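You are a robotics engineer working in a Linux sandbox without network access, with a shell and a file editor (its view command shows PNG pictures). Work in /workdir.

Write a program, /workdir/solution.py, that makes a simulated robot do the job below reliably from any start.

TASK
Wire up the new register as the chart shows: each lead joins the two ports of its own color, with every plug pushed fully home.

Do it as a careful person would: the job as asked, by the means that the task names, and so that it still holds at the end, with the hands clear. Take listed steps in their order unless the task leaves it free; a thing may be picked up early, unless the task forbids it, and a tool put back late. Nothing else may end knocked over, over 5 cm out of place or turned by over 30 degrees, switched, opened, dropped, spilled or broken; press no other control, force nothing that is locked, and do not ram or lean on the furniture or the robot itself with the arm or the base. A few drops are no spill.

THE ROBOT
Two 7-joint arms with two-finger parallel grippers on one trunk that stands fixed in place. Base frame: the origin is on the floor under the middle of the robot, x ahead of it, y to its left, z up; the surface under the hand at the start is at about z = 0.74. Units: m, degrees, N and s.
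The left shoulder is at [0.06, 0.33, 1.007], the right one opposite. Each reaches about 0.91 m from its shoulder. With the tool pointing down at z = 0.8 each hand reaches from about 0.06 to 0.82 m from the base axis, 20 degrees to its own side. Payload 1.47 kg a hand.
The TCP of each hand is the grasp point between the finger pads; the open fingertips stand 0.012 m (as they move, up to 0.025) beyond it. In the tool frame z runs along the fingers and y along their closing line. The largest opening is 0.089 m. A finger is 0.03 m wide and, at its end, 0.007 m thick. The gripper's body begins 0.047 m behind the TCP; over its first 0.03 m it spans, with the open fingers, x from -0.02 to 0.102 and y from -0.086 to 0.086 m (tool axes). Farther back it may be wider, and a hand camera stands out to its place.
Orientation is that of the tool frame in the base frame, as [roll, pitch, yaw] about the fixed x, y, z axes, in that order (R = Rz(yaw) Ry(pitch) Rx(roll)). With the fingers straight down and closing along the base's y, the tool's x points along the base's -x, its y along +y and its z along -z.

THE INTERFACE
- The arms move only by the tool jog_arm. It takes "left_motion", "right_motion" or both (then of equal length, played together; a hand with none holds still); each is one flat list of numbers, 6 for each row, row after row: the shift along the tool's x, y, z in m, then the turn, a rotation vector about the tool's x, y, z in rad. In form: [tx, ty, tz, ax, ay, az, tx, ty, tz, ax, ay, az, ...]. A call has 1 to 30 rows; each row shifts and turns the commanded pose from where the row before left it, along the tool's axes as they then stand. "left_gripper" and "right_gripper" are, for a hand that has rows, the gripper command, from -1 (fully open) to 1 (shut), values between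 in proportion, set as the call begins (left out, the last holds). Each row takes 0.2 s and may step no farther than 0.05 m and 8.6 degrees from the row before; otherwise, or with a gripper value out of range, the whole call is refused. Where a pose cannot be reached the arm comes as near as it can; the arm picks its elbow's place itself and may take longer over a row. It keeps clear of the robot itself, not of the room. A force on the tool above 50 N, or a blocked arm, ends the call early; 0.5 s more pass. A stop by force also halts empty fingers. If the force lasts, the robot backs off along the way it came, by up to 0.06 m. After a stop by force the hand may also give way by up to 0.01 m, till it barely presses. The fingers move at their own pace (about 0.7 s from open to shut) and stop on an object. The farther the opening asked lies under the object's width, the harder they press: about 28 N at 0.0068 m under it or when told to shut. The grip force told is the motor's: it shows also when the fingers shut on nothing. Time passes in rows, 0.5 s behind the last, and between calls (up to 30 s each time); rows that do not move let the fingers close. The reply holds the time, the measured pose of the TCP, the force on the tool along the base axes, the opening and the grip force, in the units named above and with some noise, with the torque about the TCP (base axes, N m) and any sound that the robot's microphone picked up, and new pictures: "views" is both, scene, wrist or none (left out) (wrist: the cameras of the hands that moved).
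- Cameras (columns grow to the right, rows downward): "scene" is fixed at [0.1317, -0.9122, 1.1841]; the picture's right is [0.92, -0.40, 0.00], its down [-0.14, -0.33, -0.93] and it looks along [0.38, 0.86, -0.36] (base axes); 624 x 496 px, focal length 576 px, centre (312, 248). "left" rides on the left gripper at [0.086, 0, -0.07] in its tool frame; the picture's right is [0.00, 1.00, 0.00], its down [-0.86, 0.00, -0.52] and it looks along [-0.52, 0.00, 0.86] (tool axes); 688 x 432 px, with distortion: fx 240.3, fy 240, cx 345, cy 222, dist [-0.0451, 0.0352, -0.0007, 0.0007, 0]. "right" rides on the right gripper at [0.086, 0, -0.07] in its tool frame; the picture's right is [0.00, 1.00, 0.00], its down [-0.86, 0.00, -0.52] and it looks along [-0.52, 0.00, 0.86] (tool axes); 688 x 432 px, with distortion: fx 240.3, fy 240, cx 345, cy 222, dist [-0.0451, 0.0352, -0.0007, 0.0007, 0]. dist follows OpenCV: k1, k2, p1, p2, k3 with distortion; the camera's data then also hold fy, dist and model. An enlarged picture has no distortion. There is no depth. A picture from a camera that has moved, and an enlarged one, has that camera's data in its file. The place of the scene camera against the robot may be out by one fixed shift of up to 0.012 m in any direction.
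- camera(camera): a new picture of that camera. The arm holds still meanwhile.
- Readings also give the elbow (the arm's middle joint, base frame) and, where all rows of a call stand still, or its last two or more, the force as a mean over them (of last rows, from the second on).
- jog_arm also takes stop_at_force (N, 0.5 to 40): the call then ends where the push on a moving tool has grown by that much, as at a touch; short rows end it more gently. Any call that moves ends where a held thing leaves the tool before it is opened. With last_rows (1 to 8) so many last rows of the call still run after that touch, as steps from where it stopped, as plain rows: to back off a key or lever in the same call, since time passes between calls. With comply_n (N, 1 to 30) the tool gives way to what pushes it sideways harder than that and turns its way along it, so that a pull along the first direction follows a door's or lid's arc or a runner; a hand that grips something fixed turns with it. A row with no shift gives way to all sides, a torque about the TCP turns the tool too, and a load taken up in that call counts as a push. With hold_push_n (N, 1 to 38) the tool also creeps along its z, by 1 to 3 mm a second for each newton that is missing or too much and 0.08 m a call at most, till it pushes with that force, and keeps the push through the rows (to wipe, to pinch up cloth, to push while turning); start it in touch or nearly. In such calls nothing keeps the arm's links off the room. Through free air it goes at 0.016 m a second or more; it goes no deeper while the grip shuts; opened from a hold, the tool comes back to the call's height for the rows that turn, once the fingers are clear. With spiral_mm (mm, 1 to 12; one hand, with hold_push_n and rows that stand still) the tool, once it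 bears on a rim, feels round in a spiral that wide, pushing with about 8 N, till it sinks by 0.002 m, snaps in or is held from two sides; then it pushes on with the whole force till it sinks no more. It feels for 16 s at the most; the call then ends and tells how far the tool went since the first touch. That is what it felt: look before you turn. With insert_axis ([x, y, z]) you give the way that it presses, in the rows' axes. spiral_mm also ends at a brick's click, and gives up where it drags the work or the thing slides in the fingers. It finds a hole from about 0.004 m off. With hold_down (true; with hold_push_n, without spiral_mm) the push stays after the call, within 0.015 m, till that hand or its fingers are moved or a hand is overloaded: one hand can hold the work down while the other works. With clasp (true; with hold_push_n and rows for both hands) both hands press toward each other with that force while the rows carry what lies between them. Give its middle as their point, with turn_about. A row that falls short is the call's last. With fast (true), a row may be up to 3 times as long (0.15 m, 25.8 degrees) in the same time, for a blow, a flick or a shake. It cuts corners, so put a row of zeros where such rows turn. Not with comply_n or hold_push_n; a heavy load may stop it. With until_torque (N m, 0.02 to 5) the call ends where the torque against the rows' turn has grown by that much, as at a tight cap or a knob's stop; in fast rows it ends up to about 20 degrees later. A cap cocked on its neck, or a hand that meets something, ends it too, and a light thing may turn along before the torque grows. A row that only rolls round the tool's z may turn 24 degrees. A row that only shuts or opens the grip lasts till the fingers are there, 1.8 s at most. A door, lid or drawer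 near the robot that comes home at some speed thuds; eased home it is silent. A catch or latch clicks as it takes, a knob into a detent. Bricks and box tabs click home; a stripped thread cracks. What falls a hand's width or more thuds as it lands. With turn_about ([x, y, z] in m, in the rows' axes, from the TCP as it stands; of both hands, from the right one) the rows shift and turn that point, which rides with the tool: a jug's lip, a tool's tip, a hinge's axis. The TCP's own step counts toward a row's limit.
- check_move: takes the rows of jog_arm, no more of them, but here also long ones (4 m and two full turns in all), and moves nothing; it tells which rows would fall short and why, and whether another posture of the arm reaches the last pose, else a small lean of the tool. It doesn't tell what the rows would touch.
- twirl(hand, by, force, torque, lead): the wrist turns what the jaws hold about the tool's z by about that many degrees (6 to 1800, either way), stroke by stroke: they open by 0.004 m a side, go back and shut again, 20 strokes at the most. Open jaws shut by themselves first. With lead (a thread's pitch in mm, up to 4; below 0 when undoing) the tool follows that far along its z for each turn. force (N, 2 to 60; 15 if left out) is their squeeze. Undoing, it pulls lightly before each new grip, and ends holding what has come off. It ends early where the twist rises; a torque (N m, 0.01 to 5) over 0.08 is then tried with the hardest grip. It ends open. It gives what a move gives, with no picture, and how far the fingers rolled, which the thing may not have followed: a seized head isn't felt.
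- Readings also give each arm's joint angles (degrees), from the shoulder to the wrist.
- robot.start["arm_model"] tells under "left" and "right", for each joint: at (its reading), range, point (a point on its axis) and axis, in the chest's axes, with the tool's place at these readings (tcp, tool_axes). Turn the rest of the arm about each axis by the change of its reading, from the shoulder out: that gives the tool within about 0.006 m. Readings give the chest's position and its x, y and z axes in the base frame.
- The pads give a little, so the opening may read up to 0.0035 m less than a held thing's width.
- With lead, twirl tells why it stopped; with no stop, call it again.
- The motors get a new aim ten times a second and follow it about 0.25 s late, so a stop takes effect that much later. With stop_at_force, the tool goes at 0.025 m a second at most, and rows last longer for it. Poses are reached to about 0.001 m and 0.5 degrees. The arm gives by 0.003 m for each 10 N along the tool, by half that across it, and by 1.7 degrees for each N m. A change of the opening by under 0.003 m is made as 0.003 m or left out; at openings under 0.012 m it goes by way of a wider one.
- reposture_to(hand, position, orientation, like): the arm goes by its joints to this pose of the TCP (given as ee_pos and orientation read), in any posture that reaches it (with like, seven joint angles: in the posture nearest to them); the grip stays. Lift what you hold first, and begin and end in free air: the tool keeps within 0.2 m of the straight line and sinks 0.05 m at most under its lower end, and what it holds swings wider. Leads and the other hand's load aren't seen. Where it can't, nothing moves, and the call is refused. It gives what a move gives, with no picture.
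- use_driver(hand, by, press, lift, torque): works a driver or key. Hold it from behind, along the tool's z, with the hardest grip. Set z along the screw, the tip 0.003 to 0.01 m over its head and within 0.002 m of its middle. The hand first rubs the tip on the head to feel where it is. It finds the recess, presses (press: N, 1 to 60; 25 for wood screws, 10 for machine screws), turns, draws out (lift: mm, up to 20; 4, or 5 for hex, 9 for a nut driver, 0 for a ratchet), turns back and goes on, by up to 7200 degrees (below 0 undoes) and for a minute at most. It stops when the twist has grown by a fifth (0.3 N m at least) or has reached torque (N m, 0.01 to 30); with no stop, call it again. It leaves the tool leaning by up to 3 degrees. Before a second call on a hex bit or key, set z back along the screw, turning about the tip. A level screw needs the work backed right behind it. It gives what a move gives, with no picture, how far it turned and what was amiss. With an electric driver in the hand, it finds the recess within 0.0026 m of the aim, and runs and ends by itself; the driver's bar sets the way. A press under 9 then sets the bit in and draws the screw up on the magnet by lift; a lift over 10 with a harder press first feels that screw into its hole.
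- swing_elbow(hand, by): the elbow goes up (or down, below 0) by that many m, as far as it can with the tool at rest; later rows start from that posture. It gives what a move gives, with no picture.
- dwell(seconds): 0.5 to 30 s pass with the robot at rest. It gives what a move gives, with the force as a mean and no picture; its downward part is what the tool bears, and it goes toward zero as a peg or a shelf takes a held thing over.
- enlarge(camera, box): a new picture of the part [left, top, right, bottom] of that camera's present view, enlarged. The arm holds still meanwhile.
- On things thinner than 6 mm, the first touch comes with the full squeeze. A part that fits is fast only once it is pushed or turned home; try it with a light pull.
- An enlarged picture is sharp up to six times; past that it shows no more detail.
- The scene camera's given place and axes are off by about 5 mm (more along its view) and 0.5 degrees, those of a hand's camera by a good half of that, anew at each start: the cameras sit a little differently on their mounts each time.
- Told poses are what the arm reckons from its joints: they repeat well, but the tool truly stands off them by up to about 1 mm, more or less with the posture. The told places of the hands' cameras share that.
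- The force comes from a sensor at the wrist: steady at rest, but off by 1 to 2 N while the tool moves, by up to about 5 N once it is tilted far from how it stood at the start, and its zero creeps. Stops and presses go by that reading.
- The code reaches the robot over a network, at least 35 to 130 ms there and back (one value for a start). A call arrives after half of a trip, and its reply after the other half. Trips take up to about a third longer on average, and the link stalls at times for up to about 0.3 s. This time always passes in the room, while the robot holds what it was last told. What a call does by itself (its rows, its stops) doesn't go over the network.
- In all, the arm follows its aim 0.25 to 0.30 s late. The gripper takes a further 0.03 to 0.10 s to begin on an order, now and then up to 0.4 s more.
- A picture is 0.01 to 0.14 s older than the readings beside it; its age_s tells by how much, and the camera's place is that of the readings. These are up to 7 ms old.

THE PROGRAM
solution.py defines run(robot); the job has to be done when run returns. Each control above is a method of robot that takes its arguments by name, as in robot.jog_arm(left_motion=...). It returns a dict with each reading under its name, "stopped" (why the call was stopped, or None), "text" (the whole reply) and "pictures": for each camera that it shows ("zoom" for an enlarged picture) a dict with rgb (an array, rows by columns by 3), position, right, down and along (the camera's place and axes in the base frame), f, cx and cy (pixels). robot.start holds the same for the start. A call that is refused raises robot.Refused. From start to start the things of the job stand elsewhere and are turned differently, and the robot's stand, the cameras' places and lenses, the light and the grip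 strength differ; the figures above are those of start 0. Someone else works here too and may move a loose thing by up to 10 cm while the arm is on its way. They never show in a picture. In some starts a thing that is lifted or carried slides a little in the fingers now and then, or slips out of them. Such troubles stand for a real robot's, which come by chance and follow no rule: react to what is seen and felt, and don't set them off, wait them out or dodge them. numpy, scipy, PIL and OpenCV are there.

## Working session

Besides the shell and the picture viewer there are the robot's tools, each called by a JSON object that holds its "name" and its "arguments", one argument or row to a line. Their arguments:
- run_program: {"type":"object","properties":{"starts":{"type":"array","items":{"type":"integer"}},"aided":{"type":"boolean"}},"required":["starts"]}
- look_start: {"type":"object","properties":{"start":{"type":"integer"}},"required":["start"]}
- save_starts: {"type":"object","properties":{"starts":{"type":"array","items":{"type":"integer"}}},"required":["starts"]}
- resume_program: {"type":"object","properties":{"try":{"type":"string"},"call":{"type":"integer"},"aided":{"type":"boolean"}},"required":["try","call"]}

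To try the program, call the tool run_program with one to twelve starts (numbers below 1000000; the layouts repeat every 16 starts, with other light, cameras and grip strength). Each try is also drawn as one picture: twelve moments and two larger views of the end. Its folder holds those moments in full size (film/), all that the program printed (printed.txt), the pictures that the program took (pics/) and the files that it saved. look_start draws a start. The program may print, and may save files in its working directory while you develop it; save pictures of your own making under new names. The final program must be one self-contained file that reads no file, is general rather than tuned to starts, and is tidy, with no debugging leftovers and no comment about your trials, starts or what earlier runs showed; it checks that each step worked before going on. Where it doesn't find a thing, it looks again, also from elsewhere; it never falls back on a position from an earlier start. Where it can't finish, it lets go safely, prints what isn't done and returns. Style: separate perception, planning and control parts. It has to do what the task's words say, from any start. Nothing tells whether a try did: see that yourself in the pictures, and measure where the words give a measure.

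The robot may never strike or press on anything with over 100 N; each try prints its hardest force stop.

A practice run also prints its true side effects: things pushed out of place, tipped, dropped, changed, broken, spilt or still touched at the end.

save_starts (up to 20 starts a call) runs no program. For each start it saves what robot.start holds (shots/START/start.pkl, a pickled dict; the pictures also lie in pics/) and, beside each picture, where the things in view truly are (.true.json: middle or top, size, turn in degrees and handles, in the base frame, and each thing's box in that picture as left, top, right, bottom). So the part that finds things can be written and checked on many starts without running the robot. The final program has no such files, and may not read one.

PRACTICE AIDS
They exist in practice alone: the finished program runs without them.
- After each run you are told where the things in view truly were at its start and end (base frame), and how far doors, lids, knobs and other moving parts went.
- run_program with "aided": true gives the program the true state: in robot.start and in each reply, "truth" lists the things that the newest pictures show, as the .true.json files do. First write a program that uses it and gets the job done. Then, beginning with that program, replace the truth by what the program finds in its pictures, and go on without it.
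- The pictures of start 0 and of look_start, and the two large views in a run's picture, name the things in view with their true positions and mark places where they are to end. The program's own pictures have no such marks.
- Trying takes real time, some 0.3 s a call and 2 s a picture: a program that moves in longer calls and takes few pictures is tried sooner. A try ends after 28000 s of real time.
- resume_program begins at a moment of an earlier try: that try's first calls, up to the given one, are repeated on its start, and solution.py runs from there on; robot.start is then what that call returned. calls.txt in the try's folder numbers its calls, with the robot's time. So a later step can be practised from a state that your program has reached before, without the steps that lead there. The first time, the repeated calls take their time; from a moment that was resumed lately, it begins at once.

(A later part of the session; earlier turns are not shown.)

```bash
cd /workdir; cat src/30_plugs.py
```

```text
# ----------------------------------------------------------------------------
# Perception: plugs and cables
# ----------------------------------------------------------------------------

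def body_corners(section, inset=0.0):
    halves = np.array([HALF_BODY, section[0] / 2, section[1] / 2]) - inset
    return np.array(list(itertools.product((-1, 1), repeat=3))) * halves


def body_outline(view, pose, section):
    """The silhouette of a plug's rounded body from this view, but for where its collar hides it."""
    corners = body_corners(section, BODY_ROUNDING)
    hull = corners[cv2.convexHull(view.project(pose.apply(corners)).astype(np.float32), returnPoints=False).ravel()]
    sides = list(zip(hull, np.roll(hull, -1, axis=0)))
    outline = Outline([(start, end, (0, 0, 0)) for start, end in sides], BODY_ROUNDING, spacing=0.0007)
    behind = np.linspace(-HALF_BODY, -HALF_BODY - 2 * COLLAR, 30)[:, None] * X
    collar = view.project(pose.apply(behind))
    distance = np.linalg.norm(outline.pixels(view, pose)[0][:, None] - collar, axis=2).min(1)
    return outline.part(distance > 0.0043 * view.focal[0] / view.depth(pose.p))


class TableMap:
    """One view laid out on the table, a millimetre a cell, with the places of each colour."""

    CELL = 0.001
    LEVEL = 0.005
    OVERHANG = 0.045

    def __init__(self, view, row, ports):
        self.view = view
        depth, half_length = TABLE_DEPTH + self.OVERHANG, TABLE_HALF_LENGTH - 0.005
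        self.frame = row @ Pose(np.array([-depth, -half_length, self.LEVEL]))
        cells = grid(np.arange(0, depth, self.CELL), np.arange(0, 2 * half_length, self.CELL))
        pixels = view.project(self.frame.apply(cells))
        rgb = sample(view.rgb, pixels)
        brightness = rgb.mean(2)
        self.seen = view.shows(pixels)
        self.grey = np.median(brightness[self.seen]) if self.seen.any() else 1.0
        self.seen &= rgb.max(2) > 0.45 * self.grey
        plain = self.seen & (np.ptp(rgb, axis=2) < 0.2 * brightness)
        filled = np.where(plain, np.maximum(brightness, 0.85 * self.grey), self.grey)
        grey = cv2.medianBlur(np.clip(filled, 1, 255).astype(np.uint8), 61).astype(np.float32)
        self.masks = {colour: mask * self.seen for colour, mask in colour_masks(rgb, grey).items()}
        self.masks["white"][:round(self.OVERHANG / self.CELL) + 2] = 0  # the floor
        self.masks["white"][-14:] = 0  # the devices' shiny feet
        self.range = np.linalg.norm(self.frame.apply(cells) - view.origin, axis=2) + ~self.seen
        self.row, self.seated = row, [port for port in ports if port.filled]
        self.loose = np.ones(self.seen.shape, bool)
        for port in self.seated:
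            self.loose &= ~self.body_mask(port.seat, (FLAT.width, SQUARE.height), 0.005)

    def clutter(self):
        return np.max(list(self.masks.values()), axis=0)

    def bodies(self):
        """The places of all that is much thicker than a cable."""
        return cv2.morphologyEx(self.clutter, cv2.MORPH_OPEN, cv2.getStructuringElement(cv2.MORPH_ELLIPSE, (11, 11)))

    def others(self):
        """For each colour, the places of all the others."""
        return {colour: np.max([self.masks[name] for name in SHAPES if name != colour], axis=0) for colour in SHAPES}

    def cells(self, points):
        """The map's (column, row) where the view shows these points."""
        rays = points - self.view.origin
        reach = (self.frame.p[2] - self.view.origin[2]) / rays[..., 2:]
        return self.frame.local(self.view.origin + reach * rays)[..., 1::-1] / self.CELL

    def body_mask(self, pose, section, margin):
        """The cells that a plug's body, grown by a margin, covers in the view."""
        corners = self.cells(pose.apply(body_corners(section, -margin))).round().astype(np.int32)
        return cv2.fillConvexPoly(np.zeros(self.seen.shape, np.uint8), cv2.convexHull(corners), 1) > 0

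    def at(self, layer, points):
        cells = self.cells(points)
        return ndimage.map_coordinates(layer, [cells[..., 1], cells[..., 0]], order=0)

    def share(self, layer, points):
        return np.mean(self.at(layer, points) > 0.5)

    def is_at_seated_plug(self, points):
        places = [port.pose.local(points) for port in self.seated]
        return any(np.any((place[..., 0] > -2 * HALF_BODY - COLLAR) & (np.abs(place[..., 1]) < 0.011)) for place in places)

    def overhung(self, points, colour):
        """The share of these points that other leads pass over, on their way down from their ports."""
        depth = -self.row.local(points)[..., :1]
        raised = points * (1, 1, 0) + (PORT_Z - (PORT_Z - TABLE_Z) * ramp(depth, 0.04, 0.14)) * Z
        layers = [self.at(self.masks[port.colour], raised) for port in self.seated if port.colour != colour]
        return np.mean((np.max(layers, axis=0) > 0.5) & (depth[..., 0] < 0.125)) if layers else 0.0

    def place_of(self, cell):
        return self.frame.apply(np.r_[cell, 0] * self.CELL)


def map_table(views, row, ports):
    """The maps of two views, each filled in where the other one sees much better."""
    tables = [TableMap(view, row, ports) for view in views]
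    for table, other in zip(tables, tables[::-1]):
        for colour, mask in table.masks.items():
            np.copyto(mask, other.masks[colour], where=other.range < table.range - 0.12)
    return tables


def nearest_table(tables, point):
    return min(tables, key=lambda table: np.linalg.norm(table.view.origin - point))


def plug_template(width, heading):
    """Weights for a plug's own colour, 2 mm a cell: for it on the body and the tail, against it all round."""
    cells = Pose(np.zeros(3), turn("z", heading)).local(grid(*[(np.arange(86) - 42.5) * TableMap.CELL] * 2))
    along, across = cells[..., 0], np.abs(cells[..., 1])
    body = (np.abs(along) < HALF_BODY - 0.001) & (across < width / 2 - 0.001)
    tail = (along < -HALF_BODY - 0.003) & (along > -0.040) & (across < 0.0022)
    nose = (along > HALF_BODY + 0.006) & (along < 0.040) & (across < 0.004)
    flank = (np.abs(along) < HALF_BODY + 0.012) & (across > width / 2 + 0.002) & (across < width / 2 + 0.008)
    shoulder = (np.abs(np.abs(along) - HALF_BODY - 0.007) < 0.004) & (across > 0.005) & (across < width / 2 + 0.002)
    inside = body / body.sum() + 0.5 * tail / tail.sum()
    outside = 0.4 * nose / nose.sum() + 0.6 * flank / flank.sum() + 0.5 * shoulder / shoulder.sum()
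    return 4 * halved(inside), 4 * halved(outside)


def halved(layer):
    return cv2.resize(layer.astype(np.float32), None, fx=0.5, fy=0.5, interpolation=cv2.INTER_AREA)


HEADINGS = np.arange(0, 360, 8)
TEMPLATES = {shape: [plug_template(shape.width, heading) for heading in HEADINGS] for shape in (FLAT, SQUARE, BARREL)}


def match_plug(table, colour, own, allowed, cell):
    """The score and the pose of the best fit of a plug near this cell of the map."""
    search, reach = 16, 16 + 43
    window = tuple(slice(index, index + 2 * reach) for index in cell)
    own, allowed = (halved(np.pad(layer, reach)[window]) for layer in (own, allowed))
    scores = np.array([cv2.matchTemplate(allowed, inside, cv2.TM_CCORR) - cv2.matchTemplate(own, outside, cv2.TM_CCORR)
                       for inside, outside in TEMPLATES[SHAPES[colour]]])
    k, *shift = np.unravel_index(np.argmax(scores), scores.shape)
    return scores.max(), Pose(table.place_of(cell + 2 * np.array(shift) - search - 0.5), table.frame.turned(HEADINGS[k]).R)


def plug_candidates(table, colour):
    """Scores and rough poses of what looks like a loose plug of this colour, even if a cable crosses it."""
    own = table.masks[colour] * table.loose
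    allowed = np.maximum(own, 0.6 * table.others[colour])
    thick = cv2.GaussianBlur(own, (0, 0), 4.0)
    peaks = np.argwhere((thick == cv2.dilate(thick, np.ones((21, 21)))) & (thick > 0.62) & table.seen)
    peaks = sorted(peaks, key=lambda cell: -thick[tuple(cell)])
    spots = [cell for k, cell in enumerate(peaks) if all(np.linalg.norm(cell - other) > 8 for other in peaks[:k])]
    return [match_plug(table, colour, own, allowed, cell) for cell in spots[:10]]


def refine_plug(table, colour, rough):
    """Fits the body's silhouette, lying flat and lying on its side. Returns the better plug, or None."""
    view, shade = table.view, colour_shade(table.view, colour)
    scale = view.focal[0] / view.depth(rough.p)
    fits = []
    for on_side in (False,) if SHAPES[colour].is_round else (False, True):
        section = Plug(colour, rough, on_side).section
        rest = rough.at_height(TABLE_Z + section[1] / 2)
        rest = Pose(view.on_plane(view.project(rough.p), rest.p, Z)[0], rough.R)

        def place(values):
            return rest @ Pose(np.r_[values[:2], 0], turn("z", values[2]))

        outline = body_outline(view, rest, section)
        reaches = np.maximum(np.array([0.004, 0.002, 0.001]) * scale, 2)
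        values, _ = fit_outline(view, shade, outline, place, (0.004, 0.004, 8), reaches)
        offsets, _ = edge_offsets(shade, *outline.pixels(view, place(values)), reaches[1])
        misfit = np.mean(np.minimum(np.abs(offsets) / scale, 0.002)) + 0.0002 * on_side
        fits.append((misfit, Plug(colour, place(values), on_side, table)))
    misfit, plug = min(fits, key=lambda fit: fit[0])
    return plug if misfit < 0.0014 and plug.pose.gap_to(rough)[0] < 0.015 else None


def find_plugs(tables, colour, wanted):
    """At most so many loose plugs of one colour: the surest ones, each from the nearest view."""
    sightings = [(score - np.linalg.norm(pose.p - table.view.origin), pose, table)
                 for table in tables for score, pose in plug_candidates(table, colour) if score > 1.02]
    plugs = []
    for _, pose, table in sorted(sightings, key=lambda sighting: -sighting[0]):
        if len(plugs) < wanted and all(lie_apart(pose, table, plug) for plug in plugs):
            plug = refine_plug(table, colour, pose)
            if plug:
                plug.cable = trace_cable(table, colour, plug.pose.ahead(-HALF_BODY - COLLAR))
                plugs.append(plug)
    return plugs


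def lie_apart(pose, table, plug):
    """Whether a sighting is another plug than this one. Two views put the same plug a little apart."""
    along, across, _ = np.abs(plug.pose.local(pose.p))
    return along > 0.024 or across > (0.011 if table is plug.table else 0.016)


CABLE_STEP = 0.006


def trace_cable(table, colour, start):
    """Follows a cable backward from a pose on it, also under other cables. Points are CABLE_STEP apart."""
    allowed = np.maximum(table.masks[colour], 0.4 * table.others[colour])
    points, heading = [start.at_height(TABLE_Z + CABLE / 2).p], start.yaw + 180
    bends, last_seen = np.arange(-40, 41, 4), 1
    while len(points) < min(LEAD_LENGTH / CABLE_STEP, last_seen + 8):
        angles = np.radians(heading + bends)
        ways = np.c_[np.cos(angles), np.sin(angles), np.zeros(len(angles))]
        probes = points[-1] + ways[:, None] * np.linspace(0.003, 0.014, 8)[:, None]
        scores = table.at(allowed, probes).mean(1)
        best = np.argmax(ndimage.gaussian_filter1d(scores, 1.2) - 0.15 * (bends / 40) ** 2)
        if scores[best] < 0.25:
            break
        heading += bends[best]
        points.append(points[-1] + CABLE_STEP * ways[best])
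        if table.at(table.masks[colour], points[-1][None])[0] > 0.3:
            last_seen = len(points)
    return centred(table, colour, np.array(points[:last_seen]))


def centred(table, colour, cable):
    """The traced points, each moved across to the cable's middle."""
    if len(cable) < 3:
        return cable
    normals = np.cross(Z, np.gradient(cable, axis=0))
    normals /= np.linalg.norm(normals, axis=1, keepdims=True)
    offsets = np.linspace(-0.006, 0.006, 13)
    weights = table.at(table.masks[colour], cable[:, None] + normals[:, None] * offsets[:, None])
    return cable + normals * (weights @ offsets / (weights.sum(1) + 0.5))[:, None]


def sag(cable, index, span):
    """From a point of a cable to the middle of the chord that reaches so many points to either side."""
    return (cable[index - span] + cable[index + span]) / 2 - cable[index]


def bend_index(cable):
    """Where a traced cable bends most about its middle; if no bend shows, where its middle would be."""
    sags = {index: np.linalg.norm(sag(cable, index, 5)) for index in range(26, min(len(cable) - 5, 52))}
    return max((index for index in sags if sags[index] > 0.009), key=sags.get, default=40)


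def bend_of(plug):
    """The bend of a plug's lead, or the nearest point to it that shows."""
    return plug.cable[min(bend_index(plug.cable), len(plug.cable) - 1)]


def covered_length(plug):
    """How much of a plug's cable lies under other leads."""
    steps = np.arange(0, len(plug.cable) - 1, 0.125)
    points = np.stack([np.interp(steps, np.arange(len(plug.cable)), column) for column in plug.cable.T], 1)
    table = plug.table
    is_covered = table.at(table.others[plug.colour], points) > table.at(table.masks[plug.colour], points) + 0.3
    return is_covered.sum() * CABLE_STEP / 8


@functools.lru_cache(2)
def surroundings(plug):
    """Maps of the other leads, and of all leads but for the plug itself. Its shiny tip is not taken for the white one."""
    table = plug.table
    body, tip = (table.body_mask(plug.pose.ahead(shift), plug.section, 0.002) for shift in (0, SHAPES[plug.colour].tip))
    foreign = np.where(tip & (table.masks["white"] > 0.3), 0, table.others[plug.colour])
    return foreign, np.where(body | tip, foreign, table.clutter)


def rests_on_cable(plug):
    """Whether another lead shows on both sides of a plug or its collar, but not on top."""
    along = np.arange(-HALF_BODY - COLLAR - 0.002, HALF_BODY, 0.001)
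    beside = plug.section[0] / 2 + np.array([0.003, 0.004, 0.005])
    left, top, right = (plug.table.at(surroundings(plug)[0], plug.pose.apply(grid(along, across))).mean(1).max()
                        for across in (beside, (-0.001, 0, 0.001), -beside))
    return min(left, right) > 0.5 > top


def cable_pose(cable, index):
    """The pose on a traced cable at one of its points, heading for its first."""
    return Pose(cable[index], turn("z", azimuth(cable[max(index - 2, 0)] - cable[index + 2])))


def cable_through(table, colour, place):
    """The pose on a straight piece of cable that runs through this place, or None."""
    piece = grid(np.linspace(-0.015, 0.015, 16), (-0.0012, 0, 0.0012))
    poses = [Pose(place, turn("z", degrees)) for degrees in range(0, 180, 4)]
    scores = table.at(table.masks[colour], np.array([pose.apply(piece) for pose in poses])).mean((1, 2))
    return poses[np.argmax(scores)] if scores.max() > 0.6 else None


def piece_shift(table, colour, piece):
    """The least shift, if possible across it, that puts these points of a cable onto it in this map; or None."""
    shifts = grid(*[np.arange(-0.03, 0.0301, 0.001)] * 2).reshape(-1, 3)
    matches = table.at(cv2.GaussianBlur(table.masks[colour], (0, 0), 1.5), shifts[:, None] + piece).mean(1)
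    best = np.argmax(matches - 6 * np.linalg.norm(shifts, axis=1) - 15 * np.abs(shifts @ unit(piece[-1] - piece[0])))
    return shifts[best] if matches[best] > 0.4 else None


def hidden_plugs(tables, colour, known):
    """Plugs at those ends of the longest piece of a lead's cable that lie at none of the known points."""
    traces = [(np.zeros((0, 3)), None)]
    for table in tables:
        cells = np.argwhere(ndimage.binary_erosion(table.masks[colour] * table.loose > 0.6))
        for cell in cells[::len(cells) // 5 + 1]:
            seed = cable_through(table, colour, table.place_of(cell))
            if seed:
                halves = trace_cable(table, colour, seed), trace_cable(table, colour, seed.turned(180))
                traces.append((np.vstack([halves[0][::-1], halves[1][1:]]), table))
    cable, table = max(traces, key=lambda trace: len(trace[0]))
    ends = [Plug(colour, cable_pose(way, 4).ahead(0.026), False, table, way[4:], True)
            for way in (cable, cable[::-1]) if len(cable) > 15]
    gaps = [min((np.linalg.norm((end.pose.p - point)[:2]) for point in known), default=1) for end in ends]
    return [ends[k] for k in np.argsort(gaps)[::-1] if gaps[k] > 0.04]


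def loose_plugs(tables, ports):
    """The plugs that are still to be plugged in."""
    plugs = []
    for colour in SHAPES:
        own = [port for port in ports if port.colour == colour]
        wanted = sum(not port.filled for port in own)
        found = find_plugs(tables, colour, wanted) if wanted else []
        if wanted and not found:
            found = hidden_plugs(tables, colour, [port.seat.p for port in own if port.filled])[:wanted]
        plugs += found
    return plugs


def holds_plug(tables, port):
    """Whether the nearest view shows a plug of the port's colour in it."""
    table = nearest_table(tables, port.pose.p)
    back = grid(np.linspace(-0.013, -0.003, 6), np.linspace(-0.003, 0.003, 4), SHAPES[port.colour].height / 2)
    rgb = sample(table.view.rgb, table.view.project(port.seat.apply(back)))
    return colour_masks(rgb, table.grey)[port.colour].mean() > 0.3


def measure_held_plug(view, colour, expected):
    """The pose of the plug between the fingers, which may have slid from the expected one; or None."""
    shape, shade = SHAPES[colour], colour_shade(view, colour)

    def place(values):
        along, across, widening, lengthening = values
        return expected @ Pose(np.array([along, across, 0]), np.diag([1 + lengthening, 1 + widening, 1]))

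    outline, ends = (body_outline(view, expected, (shape.width, shape.height)) for _ in range(2))
    ends.part(np.abs(ends.tangents[:, 1]) > 0.7)
    ends.part(np.abs(ends.points[:, 1]) > 0.003)
    trials = [(along, 0, 0, 0) for along in np.arange(-0.009, 0.0091, 0.0005)]
    start = best_placement(view, shade, ends, place, trials, 3)
    values, found = fit_outline(view, shade, outline, place, (0.004, 0.0005, 0.05, 0.01), (4, 3, 2), start)
    return place(values * (1, 1, 0, 0)) if found.mean() > 0.4 else None
```

```bash
cd /workdir; sed -n 312,340p src/40_plan.py; cat dev/debug.py; cat dev/res.py; ls runs | tail -30
```

```text
def has_room(row, grip):
    shifts = [slide + rise * Z for slide in (0, grip.slide) for rise in (0, 0.03, HOVER)]
    return all(is_clear(row, grip.tool.moved(shift), grip.opening) for shift in shifts)


def skewed_grips(row, plug, grips):
    """The grips; those for which the devices leave the hand no room are turned more squarely to them."""
    heading = wrap(2 * (plug.pose.yaw - row.yaw)) / 2
    return [grip if grip.is_on_cable or has_room(row.ahead(-0.003), grip)
            else replace(grip, skew=-np.clip(heading, -SKEW, SKEW), cost=grip.cost + 0.4) for grip in grips]


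def body_grip(plug, **style):
    return Grip(plug.pose.ahead(-GRIP_SETBACK), SHAPES[plug.colour].width, **style)


def cable_grips(cable, index, cost):
    """The two grips at a point of a cable, wide enough for its bend there."""
    bend = (sag(cable, index, 2) + sag(cable, index, 3)) / 2
    grip = Grip(cable_pose(cable, index).moved(bend / 2), CABLE + 0.003 + np.linalg.norm(bend),
                cable[max(index - 6, 0):index + 7], index * CABLE_STEP, rise=-0.0015, cost=cost)
    return [grip, replace(grip, is_reversed=True)]


def inserting_grips(plug, **style):
    if plug.is_hidden or plug.on_side:
        return []
    cost = 2.5 * rests_on_cable(plug)


# ======================= DEBUG WRAPPER (development only) =======================
import pickle, time, traceback
def LOG(*a):
    with open('log.txt', 'a') as f: print(*a, file=f)
def _r(v, n=1, k=1): return np.round(np.asarray(v, float) * k, n).tolist()
def _ps(p): return 'None' if p is None else f"{_r(p.p, 1, 1000)} {_r(Rotation.from_matrix(p.R).as_euler('xyz', degrees=True))}"
class _Robot:
    def __init__(s, r): s.r, s.start, s.Refused, s.n, s.clock = r, r.start, r.Refused, 0, 0
    def __getattr__(s, name):
        def call(**kw):
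            t0 = time.time()
            try: out = getattr(s.r, name)(**kw)
            except s.r.Refused as e:
                LOG('   REFUSED', name, e); raise
            s.n += 1; s.clock = out.get('clock', s.clock); s.truth = out.get('truth')
            opts = {k: (round(v, 3) if isinstance(v, float) else v) for k, v in kw.items() if 'motion' not in k}
            if name == 'check_move': LOG(f'   #{s.n} check', out['text'][:170].replace('\n', ' | '), f'{time.time()-t0:.1f}s')
            elif name in ('camera', 'enlarge'): LOG(f'   #{s.n} {name}', opts, [p['rgb'].shape for p in out['pictures'].values()])
            else:
                sides = [c for c in SIDES if c + '_motion' in kw or kw.get('hand') == c] or list(SIDES)
                rows = len(kw.get(sides[0] + '_motion', [])) // 6
                LOG(f'   #{s.n} t{s.clock} {name[:3]}{rows}', *(f"{c[0].upper()} {_r(out[c+'_ee_pos'],1,1000)} {_r(out[c+'_orientation'])} F{_r(out[c+'_wrist_force'])} w{out[c+'_gripper_width']*1000:.1f}" + (f" q{_r(out[c+'_joint angles'],0)}" if rows != 1 else '') for c in sides), opts or '', out.get('heard', ''), out['stopped'] or '')
            return out
        return call
_DUMP = []
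def _trace(name, show, dump=None):
    f = globals()[name]
    def g(*a, **k):
        t0 = time.process_time()
        try: out = f(*a, **k)
        except Setback as e:
            LOG(f'{name}: SETBACK {e}'); raise
        LOG(f'{name}:', show(out, *a), f'({time.process_time()-t0:.1f}s)')
        if dump: _DUMP.append(('easy' if name == 'look_over_table' else name, _R.n, dump(out, *a))); pickle.dump(_DUMP, open('dump.pkl', 'wb'))
        return out
    globals()[name] = g
def _pp(p): return (p.pose.p, p.pose.R)
def _pl(p): return f"{p.colour}{_r(p.pose.p[:2],0,1000)}h{p.pose.yaw:.0f}{'SIDE' if p.on_side else ''}{'HIDDEN' if p.is_hidden else ''}"
def _job(j): return 'None' if j is None else f"{j.side} {_pl(j.plug)} {'CABLE' if j.grip.is_on_cable else 'body'}{_r(j.grip.spot.p[:2],0,1000)} t{j.grip.tilt:.0f}{' rev' if j.grip.is_reversed else ''} e{j.grip.entry*1000:.0f} c{j.grip.cost:.2f} -> {type(j).__name__} {_r(j.target.p[:2],0,1000)}h{j.target.yaw:.0f} turns {j.reaching_turn:.0f} {j.carrying_turn:.0f} cost {j.cost:.2f}"
_trace('camera_mount', lambda o, *a: (_r(o[0][:3], 1, 1000), _r(o[0][3], 2), _r(o[1], 2)))
_trace('survey', lambda o, a: None if o is None else (_ps(o[1]), [(p.colour, _r(p.pose.p[:2], 1, 1000)) for p in o[0]]),
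       lambda o, a: dict(row=(o[1].p, o[1].R), ports=[(p.colour, *_pp(p)) for p in o[0]], cal={c: (m.mount, m.gains) for c, m in a.arm.items()}))
_trace('loose_plugs', lambda o, t, ports: ' '.join(map(_pl, o)) + ' filled ' + ' '.join(f'{p.colour[0]}{int(p.filled)}{int(holds_plug(t, p))}' for p in ports if p.filled or holds_plug(t, p)),
       lambda o, t, ports: dict(filled=[p.filled for p in ports], plugs=[(p.colour, *_pp(p), p.on_side, p.cable) for p in o]))
choose_job = Planner.choose; _trace('choose_job', lambda o, *a: _job(o)); Planner.choose = choose_job
_trace('look_at_grip', lambda o, arm, row, ports, j: _pl(o.plug) + f' obs {obstruction(o.plug, o.grip):.2f} moved ' + _ps(j.grip.spot.inverse() @ o.grip.spot))
_trace('take_hold', lambda o, arm, j: f'entry {j.grip.entry*1000:.0f} w {arm.width} z {arm.pose.p[2]} ' + _ps(o))
_trace('measure_held_plug', lambda o, v, c, e: _ps(o and e.inverse() @ o), lambda o, v, c, e: dict(colour=c, expected=(e.p, e.R), out=o and (o.p, o.R)))
_trace('measure_port', lambda o, v, p, g: _ps(o and p.pose.inverse() @ o) + ' at ' + _ps(o), lambda o, v, p, g: dict(colour=p.colour, port=_pp(p), out=o and (o.p, o.R)))
_trace('push_home', lambda o, arm, port, held, *a: f'{o} {port.colour} tip {_r(tip_in_port(arm, port, held)[0], 1, 1000)}')
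_trace('look_over_table', lambda o, *a: '', lambda o, arms, *a: {c: m.easy_posture for c, m in arms.arm.items()})
_trace('do_job', lambda o, *a: 'OK')
_run = run
def run(robot):
    global _R
    _R = _Robot(robot)
    try: _run(_R)
    except Exception:
        LOG(traceback.format_exc()); print(traceback.format_exc()[-600:])
    print('clock', _R.clock, 'calls', _R.n)
_take_hold = take_hold
def take_hold(arm, job):
    held = _take_hold(arm, job)
    if isinstance(job, Insertion) and COLLECT:
        e = arm.pose @ held
        arm.enlarged(e.apply(body_corners((0.024, 0.02), -0.016)))
        T = [t for t in (_R.truth or []) if 'plug' in t['name'] and job.plug.colour in t['name']]
        T = sorted(T, key=lambda t: np.linalg.norm(np.array(t['centre']) - e.p))[:1]
        LOG('held_truth:', [(t['centre'], t['tilt'], t['foot_top_z']) for t in T])
        _DUMP.append(('held_check', _R.n, dict(side=arm.side, colour=job.plug.colour, expected=(e.p, e.R), truth=T)))
    return held
COLLECT = True
"""res.py run call [extra.py] : builds solution.py so that it goes on from that call of an earlier try."""
import sys, pickle, base64, subprocess, numpy as np
run, call = sys.argv[1], int(sys.argv[2])
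D = pickle.load(open(f'/workdir/runs/{run}/dump.pkl', 'rb'))
S = [d for k, n, d in D if k == 'survey'][0]
filled = [d for k, n, d in D if k == 'loose_plugs' and n <= call + 3][-1]['filled']
st = pickle.load(open('/workdir/shots/0/start.pkl', 'rb'))
st = {k: v for k, v in st.items() if k not in ('text', 'truth')}
st['pictures'] = {c: {k: v for k, v in p.items() if k != 'rgb'} for c, p in st['pictures'].items()}
easy = ([d for k, n, d in D if k == 'easy'] or [{}])[0]
blob = base64.b64encode(pickle.dumps((S, filled, st, easy))).decode()
open('/tmp/resume.py', 'w').write(f'''
import base64
def _resume(robot):
    S, filled, st, easy = pickle.loads(base64.b64decode("{blob}"))
    for p in st['pictures'].values(): p['rgb'] = np.zeros((432, 688, 3), 'u1')
    now, robot.start = robot.start, st
    arms = Arms(robot); arms.readings = robot.dwell(seconds=0.5)
    for c, m in arms.arm.items(): m.mount, m.gains = np.r_[S['cal'][c][0], 0][:4], S['cal'][c][1]; m.easy_posture = easy.get(c)
    row = Pose(*S['row']); ports = [Port(c, Pose(p, R), f) for (c, p, R), f in zip(S['ports'], filled)]
    _DUMP.append(('survey', 0, S)); _DUMP.append(('easy', 0, easy))
    return arms, row, ports
def _run(robot):
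    arms, row, ports = _resume(robot)
    wire_up(arms, row, ports)
    print('open ports', [p.colour for p in ports if not p.filled])
''' + (open(sys.argv[3]).read() if len(sys.argv) > 3 else ''))
subprocess.run(['/workdir/dev/build.sh', '/tmp/resume.py'])
032_start67
032_start68
032_start69
032_start71
032_start72
032_start73
032_start75
032_start76
032_start77
032_start79
033_start100
033_start108
033_start109
033_start81
033_start84
033_start88
033_start91
033_start92
033_start93
033_start97
034_start113
034_start114
034_start116
034_start117
034_start118
034_start122
034_start123
034_start124
034_start125
034_start126
```

```bash
cd /workdir; cat dev/lib.py dev/rs.py dev/rl.py; python dev/rs.py 034
```

```text
import glob, pickle, json, time, sys, types
_src=''.join(open(f).read() for f in sorted(glob.glob('/workdir/src/*.py')))
open('/workdir/dev/main.py','w').write(_src)
sys.path.insert(0,'/workdir/dev')
from main import *
import main
from PIL import Image
def toolpose(st,side): return Pose(np.array(st[side+'_ee_pos']),Rotation.from_euler('xyz',st[side+'_orientation'],degrees=True).as_matrix())
def loadpic(run,name):
    p=json.load(open(f'{run}/pics/{name}.json'))
    p={k:(np.array(v) if isinstance(v,list) else v) for k,v in p.items()}
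    p['rgb']=np.array(Image.open(f'{run}/pics/{name}.png').convert('RGB'))
    return p
def mapimage(tables):
    ims=[]
    for t in tables:
        cells=grid(*[np.arange(n)*t.CELL for n in t.seen.shape])
        P=t.frame.apply(cells); ims.append((sample(t.view.rgb,t.view.project(P)),np.linalg.norm(P-t.view.origin,axis=2)+10*~t.view.shows(t.view.project(P)),t.masks['white']))
    k=np.argmin([i[1] for i in ims],0)
    im=np.choose(k[...,None],[i[0] for i in ims]); w=np.choose(k,[i[2] for i in ims])
    im=np.clip(im*130/np.median(im),0,255); im[w>0.5]=(255,255,255)
    return np.ascontiguousarray(im.astype('u1'))
def drawplugs(im,t,plugs):
    for p in plugs:
        c=lambda P:(t.frame.local(P)[...,1::-1]/t.CELL).round().astype(np.int32)
        w=p.section[0]/2
        cv2.polylines(im,[c(p.pose.apply([[-.016,-w,0],[.016,-w,0],[.028,0,0],[.016,w,0],[-.016,w,0]]))],True,(0,255,255) if p.on_side else (255,0,255),1)
        if p.cable is not None:
            for q in c(p.cable): cv2.circle(im,tuple(q),1,(0,0,0),-1)
    return im
import re, os
def picnames(run):
    """my call number -> picture name"""
    ns=[int(m.group(1)) for m in re.finditer(r'#(\d+) (camera|enlarge)',open(f'/workdir/runs/{run}/log.txt').read())]
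    fs=sorted((os.path.basename(f)[:-4] for f in glob.glob(f'/workdir/runs/{run}/pics/*.png') if not os.path.basename(f).startswith('000')),key=lambda n:int(n.split('_')[0]))
    return dict(zip(ns,fs))
def pic(run,n): return loadpic(f'/workdir/runs/{run}',picnames(run)[n])
def dump(run):
    D=pickle.load(open(f'/workdir/runs/{run}/dump.pkl','rb'))
    for k,n,d in D:
        if k=='survey': d['cal']={c:(np.r_[m,0][:4],g) for c,(m,g) in d['cal'].items()}
    return D
def sheet(ims,cols,size=None,out='/tmp/a.png'):
    ims=[cv2.resize(i,size,interpolation=cv2.INTER_AREA) if size else i for i in ims]
    while len(ims)%cols: ims.append(ims[0]*0)
    Image.fromarray(np.vstack([np.hstack(ims[cols*i:cols*i+cols]) for i in range(len(ims)//cols)])).save(out)
def label(im,t): cv2.putText(im,t,(4,18),0,0.6,(255,0,255),2); return im
def overviews(run,scale=0.6):
    D=dump(run); S=[d for k,n,d in D if k=='survey'][0]; row=Pose(*S['row']); ports=[Port(c,Pose(p,R)) for c,p,R in S['ports']]
    ims=[]
    for k,n,d in D:
        if k=='loose_plugs':
            T=[TableMap(View(pic(run,n-1+i),*S['cal'][c]),row,ports) for i,c in enumerate(SIDES)]
            pl=[Plug(c,Pose(p,R),o,cable=cb) for c,p,R,o,cb in d['plugs']]
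            im=np.ascontiguousarray(drawplugs(mapimage(T),T[0],pl)[::-1,::-1])
            ims.append(label(cv2.resize(im,None,fx=scale,fy=scale,interpolation=cv2.INTER_AREA),f'{run} #{n}'))
    return ims
def scene(run,n):
    D=dump(run); S=[d for k,m,d in D if k=='survey'][0]; row=Pose(*S['row']); ports=[Port(c,Pose(p,R)) for c,p,R in S['ports']]
    d=[d for k,m,d in D if k=='loose_plugs' and m==n][0]
    for p,f in zip(ports,d['filled']): p.filled=f
    return row,ports,map_table([View(pic(run,n-1+i),*S['cal'][c]) for i,c in enumerate(SIDES)],row,ports)
def rounds(run): return [m for k,m,d in dump(run) if k=='loose_plugs']
def pl(p): return f"{p.colour}{(p.pose.p[:2]*1000).round().astype(int).tolist()}h{p.pose.yaw:.0f}{'SIDE'*p.on_side}{'HIDDEN'*p.is_hidden}"
def jb(j): return 'None' if j is None else f"{j.side} {pl(j.plug)} {'CABLE' if j.grip.is_on_cable else 'body'}{(j.grip.spot.p[:2]*1000).round()} t{j.grip.tilt:.0f}{' rev'*j.grip.is_reversed} e{j.grip.entry*1000:.0f} c{j.grip.cost:.2f} -> {type(j).__name__} {(j.target.p[:2]*1000).round()}h{j.target.yaw:.0f} turns {j.reaching_turn:.0f} {j.carrying_turn:.0f} cost {j.cost:.2f}"
import sys,re,glob
for r in [g for a in sys.argv[1:] for g in sorted(glob.glob('/workdir/runs/'+a+'*'))]:
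    L=open(r+'/log.txt').read().split('choose_job:')[1:]
    out=[]
    for i,b in enumerate(L):
        h=b.split('\n')[0]
        m=re.match(r' (\w+) ([a-z]+)\[.*?(SIDE|HIDDEN)? (body|CABLE).*-> (\w+)',h)
        if not m: out.append('-'); continue
        n=len(re.findall('push_home:',b)); sb=re.search(r'do_job: SETBACK (.*)',b)
        k={'Insertion':'','Tow':'T','PlugMove':'m'}.get(m.group(5),m.group(5)[:2])+('r' if m.group(3)=='SIDE' else '')+('c' if m.group(4)=='CABLE' else '')
        s=sb.group(1) if sb else ''
        s='' if not s else '!'+next((v for kk,v in {'go in':'in','room':'room','side':'side','clean':'hold','held back':'back','slipped':'slip','came down':'down','longer':'gone','over it':'over','askew':'askew'}.items() if kk in s),s)
        e=re.search(r'take_hold: entry (-?\d+)',b) or re.search(r' e(-?\d+) c',h); k+=f'<{e.group(1)}>' if e and int(e.group(1)) else ''
        out.append((f'[{i}]' if i%5==0 and i else '')+m.group(2)[0].upper()+k+(str(n) if n>1 else '')+s)
    print(r.split('/')[-1][4:].replace('start',''),' '.join(out))
import sys,re
for a in sys.argv[1:]:
    run,i,*n=a.split(':'); b=open(f'/workdir/runs/{run.replace("_","_start")}/log.txt').read().split('choose_job:')[1:][int(i)]
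    L=[re.sub(r" q\[.*?\]|\(\d+\.\ds\)| t\d+\.\d|'stop_at_force': |ped in row.*hand\)|the force on the tool |; the comm.*|np.float64","",l).strip()[:125] for l in b.split('look_over_table')[0].split('do_job')[0].split('\n') if ' enlarge' not in l]
    print('==',a); print('\n'.join(L[int(n[0]):int(n[1])] if n else L))
113 Y W R G Bmc [5]BT B<20>!in Bmc B Omc [10]OT Omc O<-20> W Gmc [15]Y<-20> R G
114 Y<-30> G R W BT [5]B OT<-20> Omc O W<-20> [10]R Y<70> G!in G
116 Y<-20> W<-50> R6!in G R<-30>6!in [5]R3 BT Bmc!room Bmc!room Bmc!room [10]OT<-20> Omc!down Omc O Bmc [15]Bmc Bmc B<40> W R [20]Ymc Y<20> G
117 R G W Y BT [5]B OT<-20> Omc O W [10]Y R G
118 Y W R G Bm [5]BT B OT O<40> Y [10]G W<-20>!back W<20> R
122 Y<20> G R W Bm [5]BT B OT<40>!back OT<40> O [10]Y G W<20>!back W<30> R
123 Y W R G BT [5]Bmc B<60>!hold B<60>!hold Bmc B<80>!hold [10]Bmc Bmc B<20> OT<-20> Omc [15]O<20> Y Gmc G W<-40> [20]R
124 Y R W G<30> BT [5]B<50>!in B<-40> OT<60> O<30>!hold O [10]G!back W<60> Y R Gmc!back [15]G<-20>!side Gmr<-20> G<-40>!side G<-50>!side Gmc [20]G!side Gmr<20> G<20>2!in G!side Gmr [25]G!side Gmr<-20> G!side Gmr G!side [30]Gmr G!side
125 Y R<-20> G W BT [5]Bmc B<40>!gone Bmc!back B<30>!side B<20>2!in [10]OT Omc O B<40>3!in B<30>2!in [15]Bmc!gone Bmc!down Bmc!down Bm<20> Bmc!down [20]Bmc!down Bm<20> B5!in B!gone B!gone [25]Bmc B6!in B!gone Bmc!gone B!gone [30]Y Gmc
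126 R Y G W BT [5]B<20> OT O W R [10]G Y<20>
```

```bash
cd /workdir; cat dev/ov.py; python dev/ov.py 2 0.75 034_start124:0:1 034_start124:4:7 034_start125:0:1 034_start125:4:7 034_start113:0:1 034_start113:4:7
```

```text
import sys; sys.path.insert(0,'/workdir/dev')
from lib import *
ims=[]
for a in sys.argv[3:]:
    run,*sl=a.split(':'); o=overviews(run,float(sys.argv[2]))
    ims+=o[int(sl[0]):int(sl[1])] if sl else o
sheet(ims,int(sys.argv[1]))
```

View /tmp/a.png

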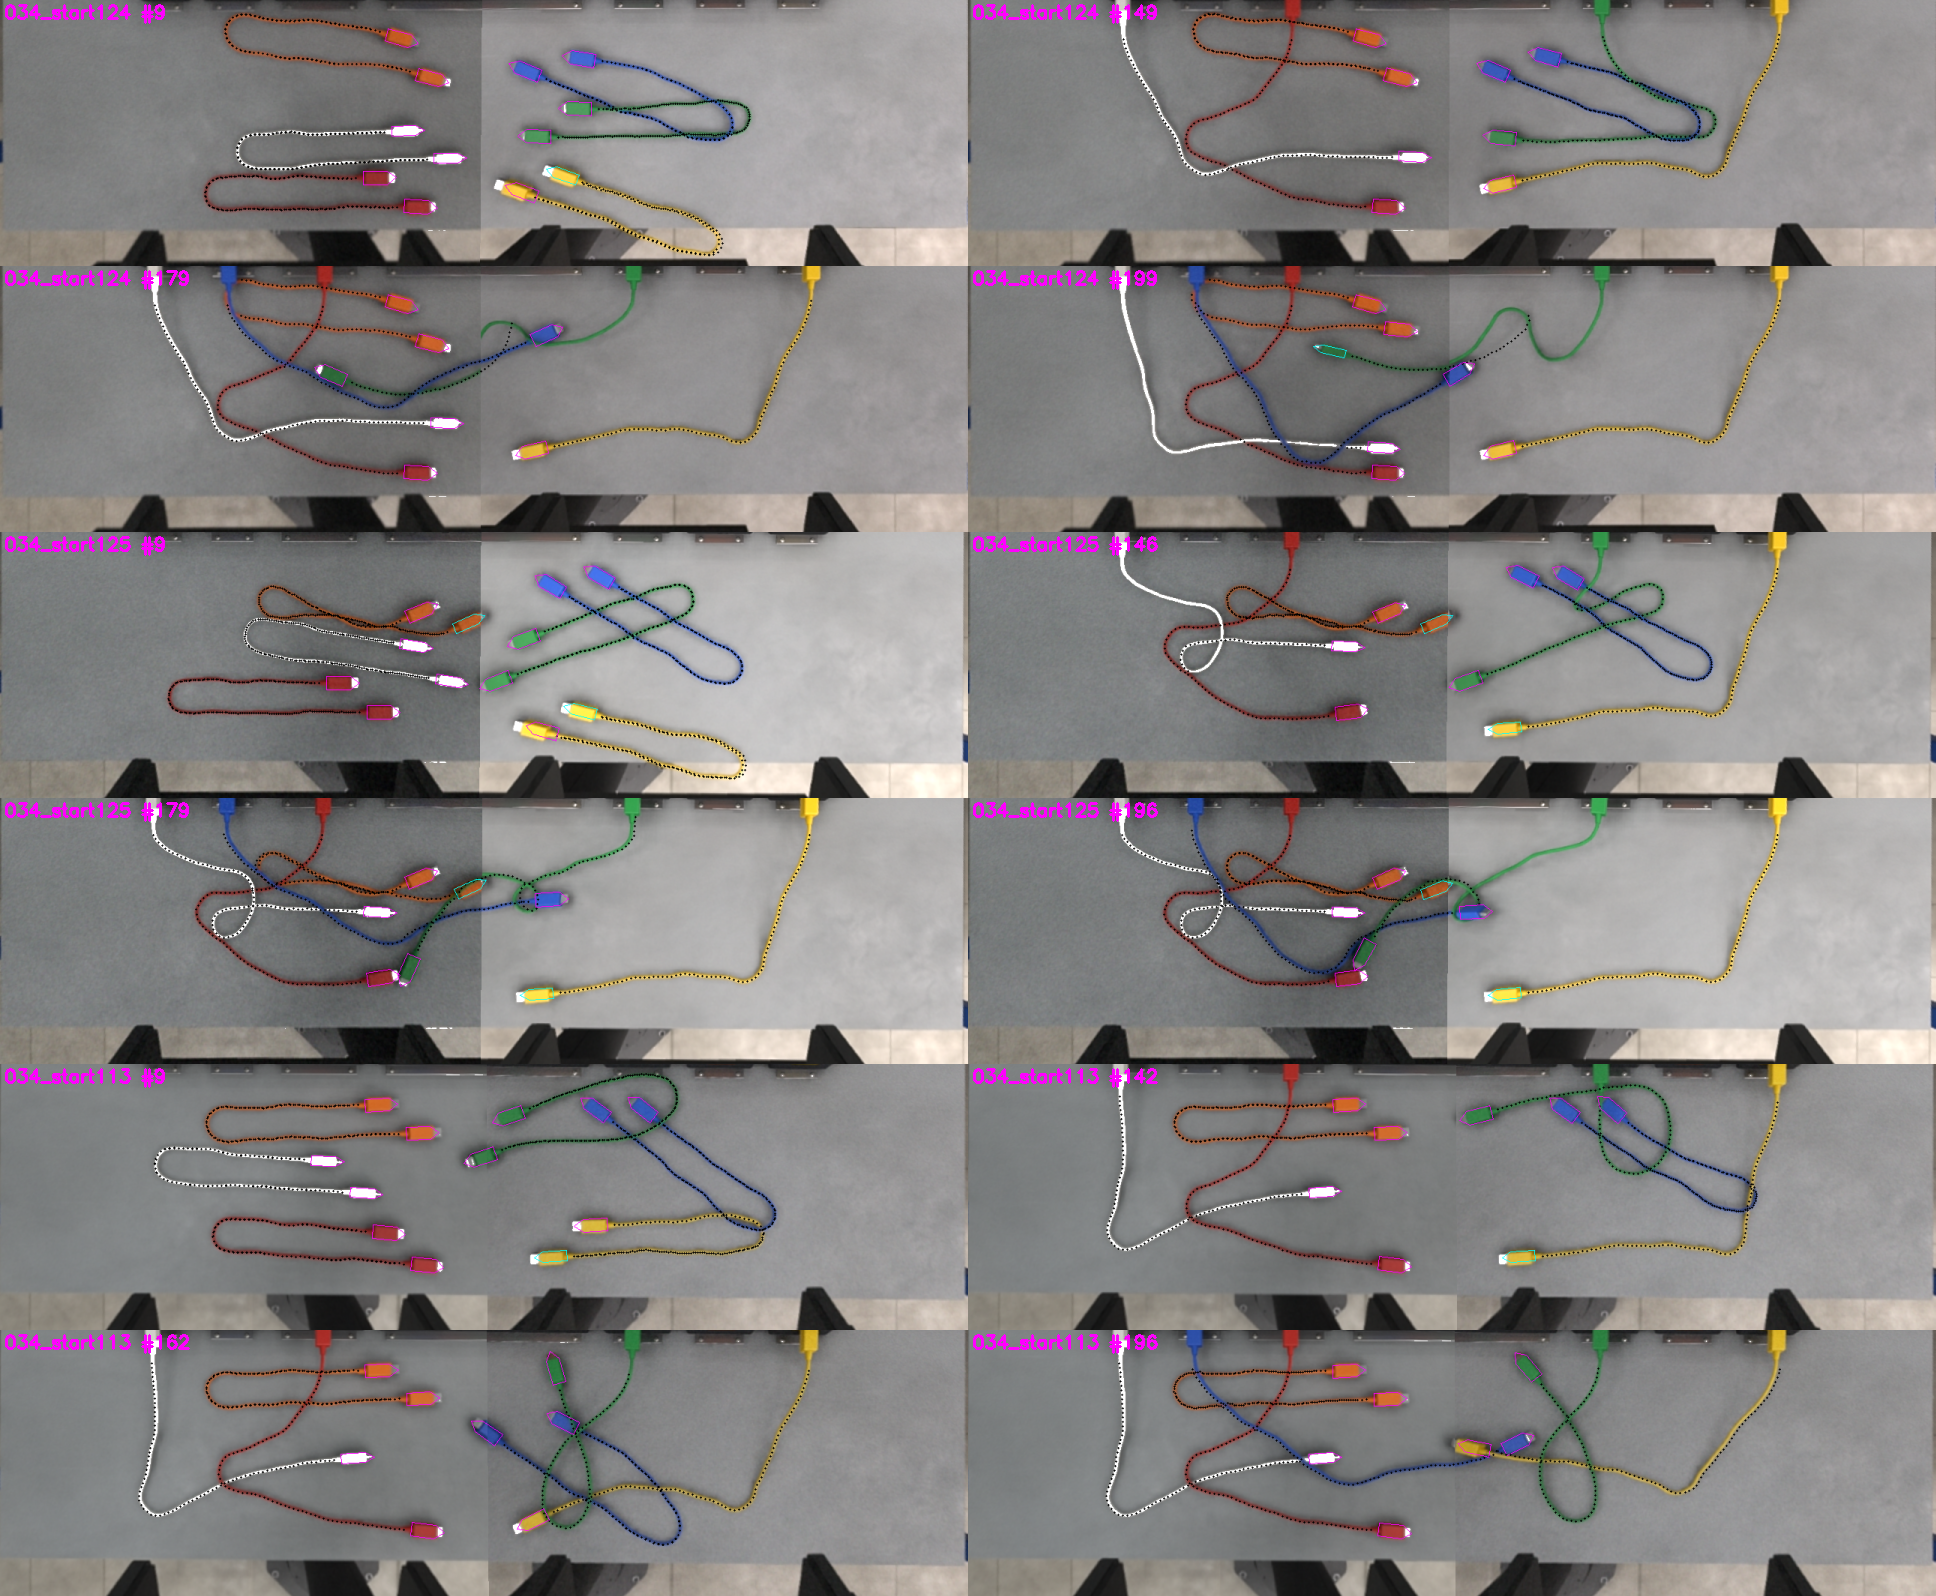

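```bash
cd /workdir; python dev/rs.py 030 031 032 033 | grep -E 'side|mr'
```

```text
53 W Y R G BT [5]B<20>6!in B<20>!down B OT Omc [10]O W R Y3 G<50>!side [15]Gmr<50>
59 Y W R G BT [5]B<50>2 OT!down OT!back OT!back Omc [10]OT!back OT<-20> O!side Omr O [15]W
61 Y R W<60> G BT!room [5]Bmc!down OT O!side Omr Omc [10]Omc Omc O Bmc!room Bmc [15]Bmc!down
68 Y<-20> W<-50> R!hold G R [5]BT B!side OT<-20> O B<-30>!side [10]Y<20> G!side W R<20>!back R [15]Gmr Bmc B!room
75 Y W R G BT [5]B<20>!side B<50>!back B<50>!hold Bmc B<-20>!hold [10]Bmc B Omc!down OT<-30> Omc [15]O!down Omc O
109 BT B<70>!side Bmc B!down B!down
```

```bash
cd /workdir; python dev/ov.py 3 0.5 034_start124:13:31; ls runs/034_start124/film
```

```text
00_0s.png
01_54s.png
02_90s.png
03_145s.png
04_219s.png
05_340s.png
06_428s.png
07_638s.png
08_883s.png
09_1089s.png
10_1291s.png
11_1470s.png
```

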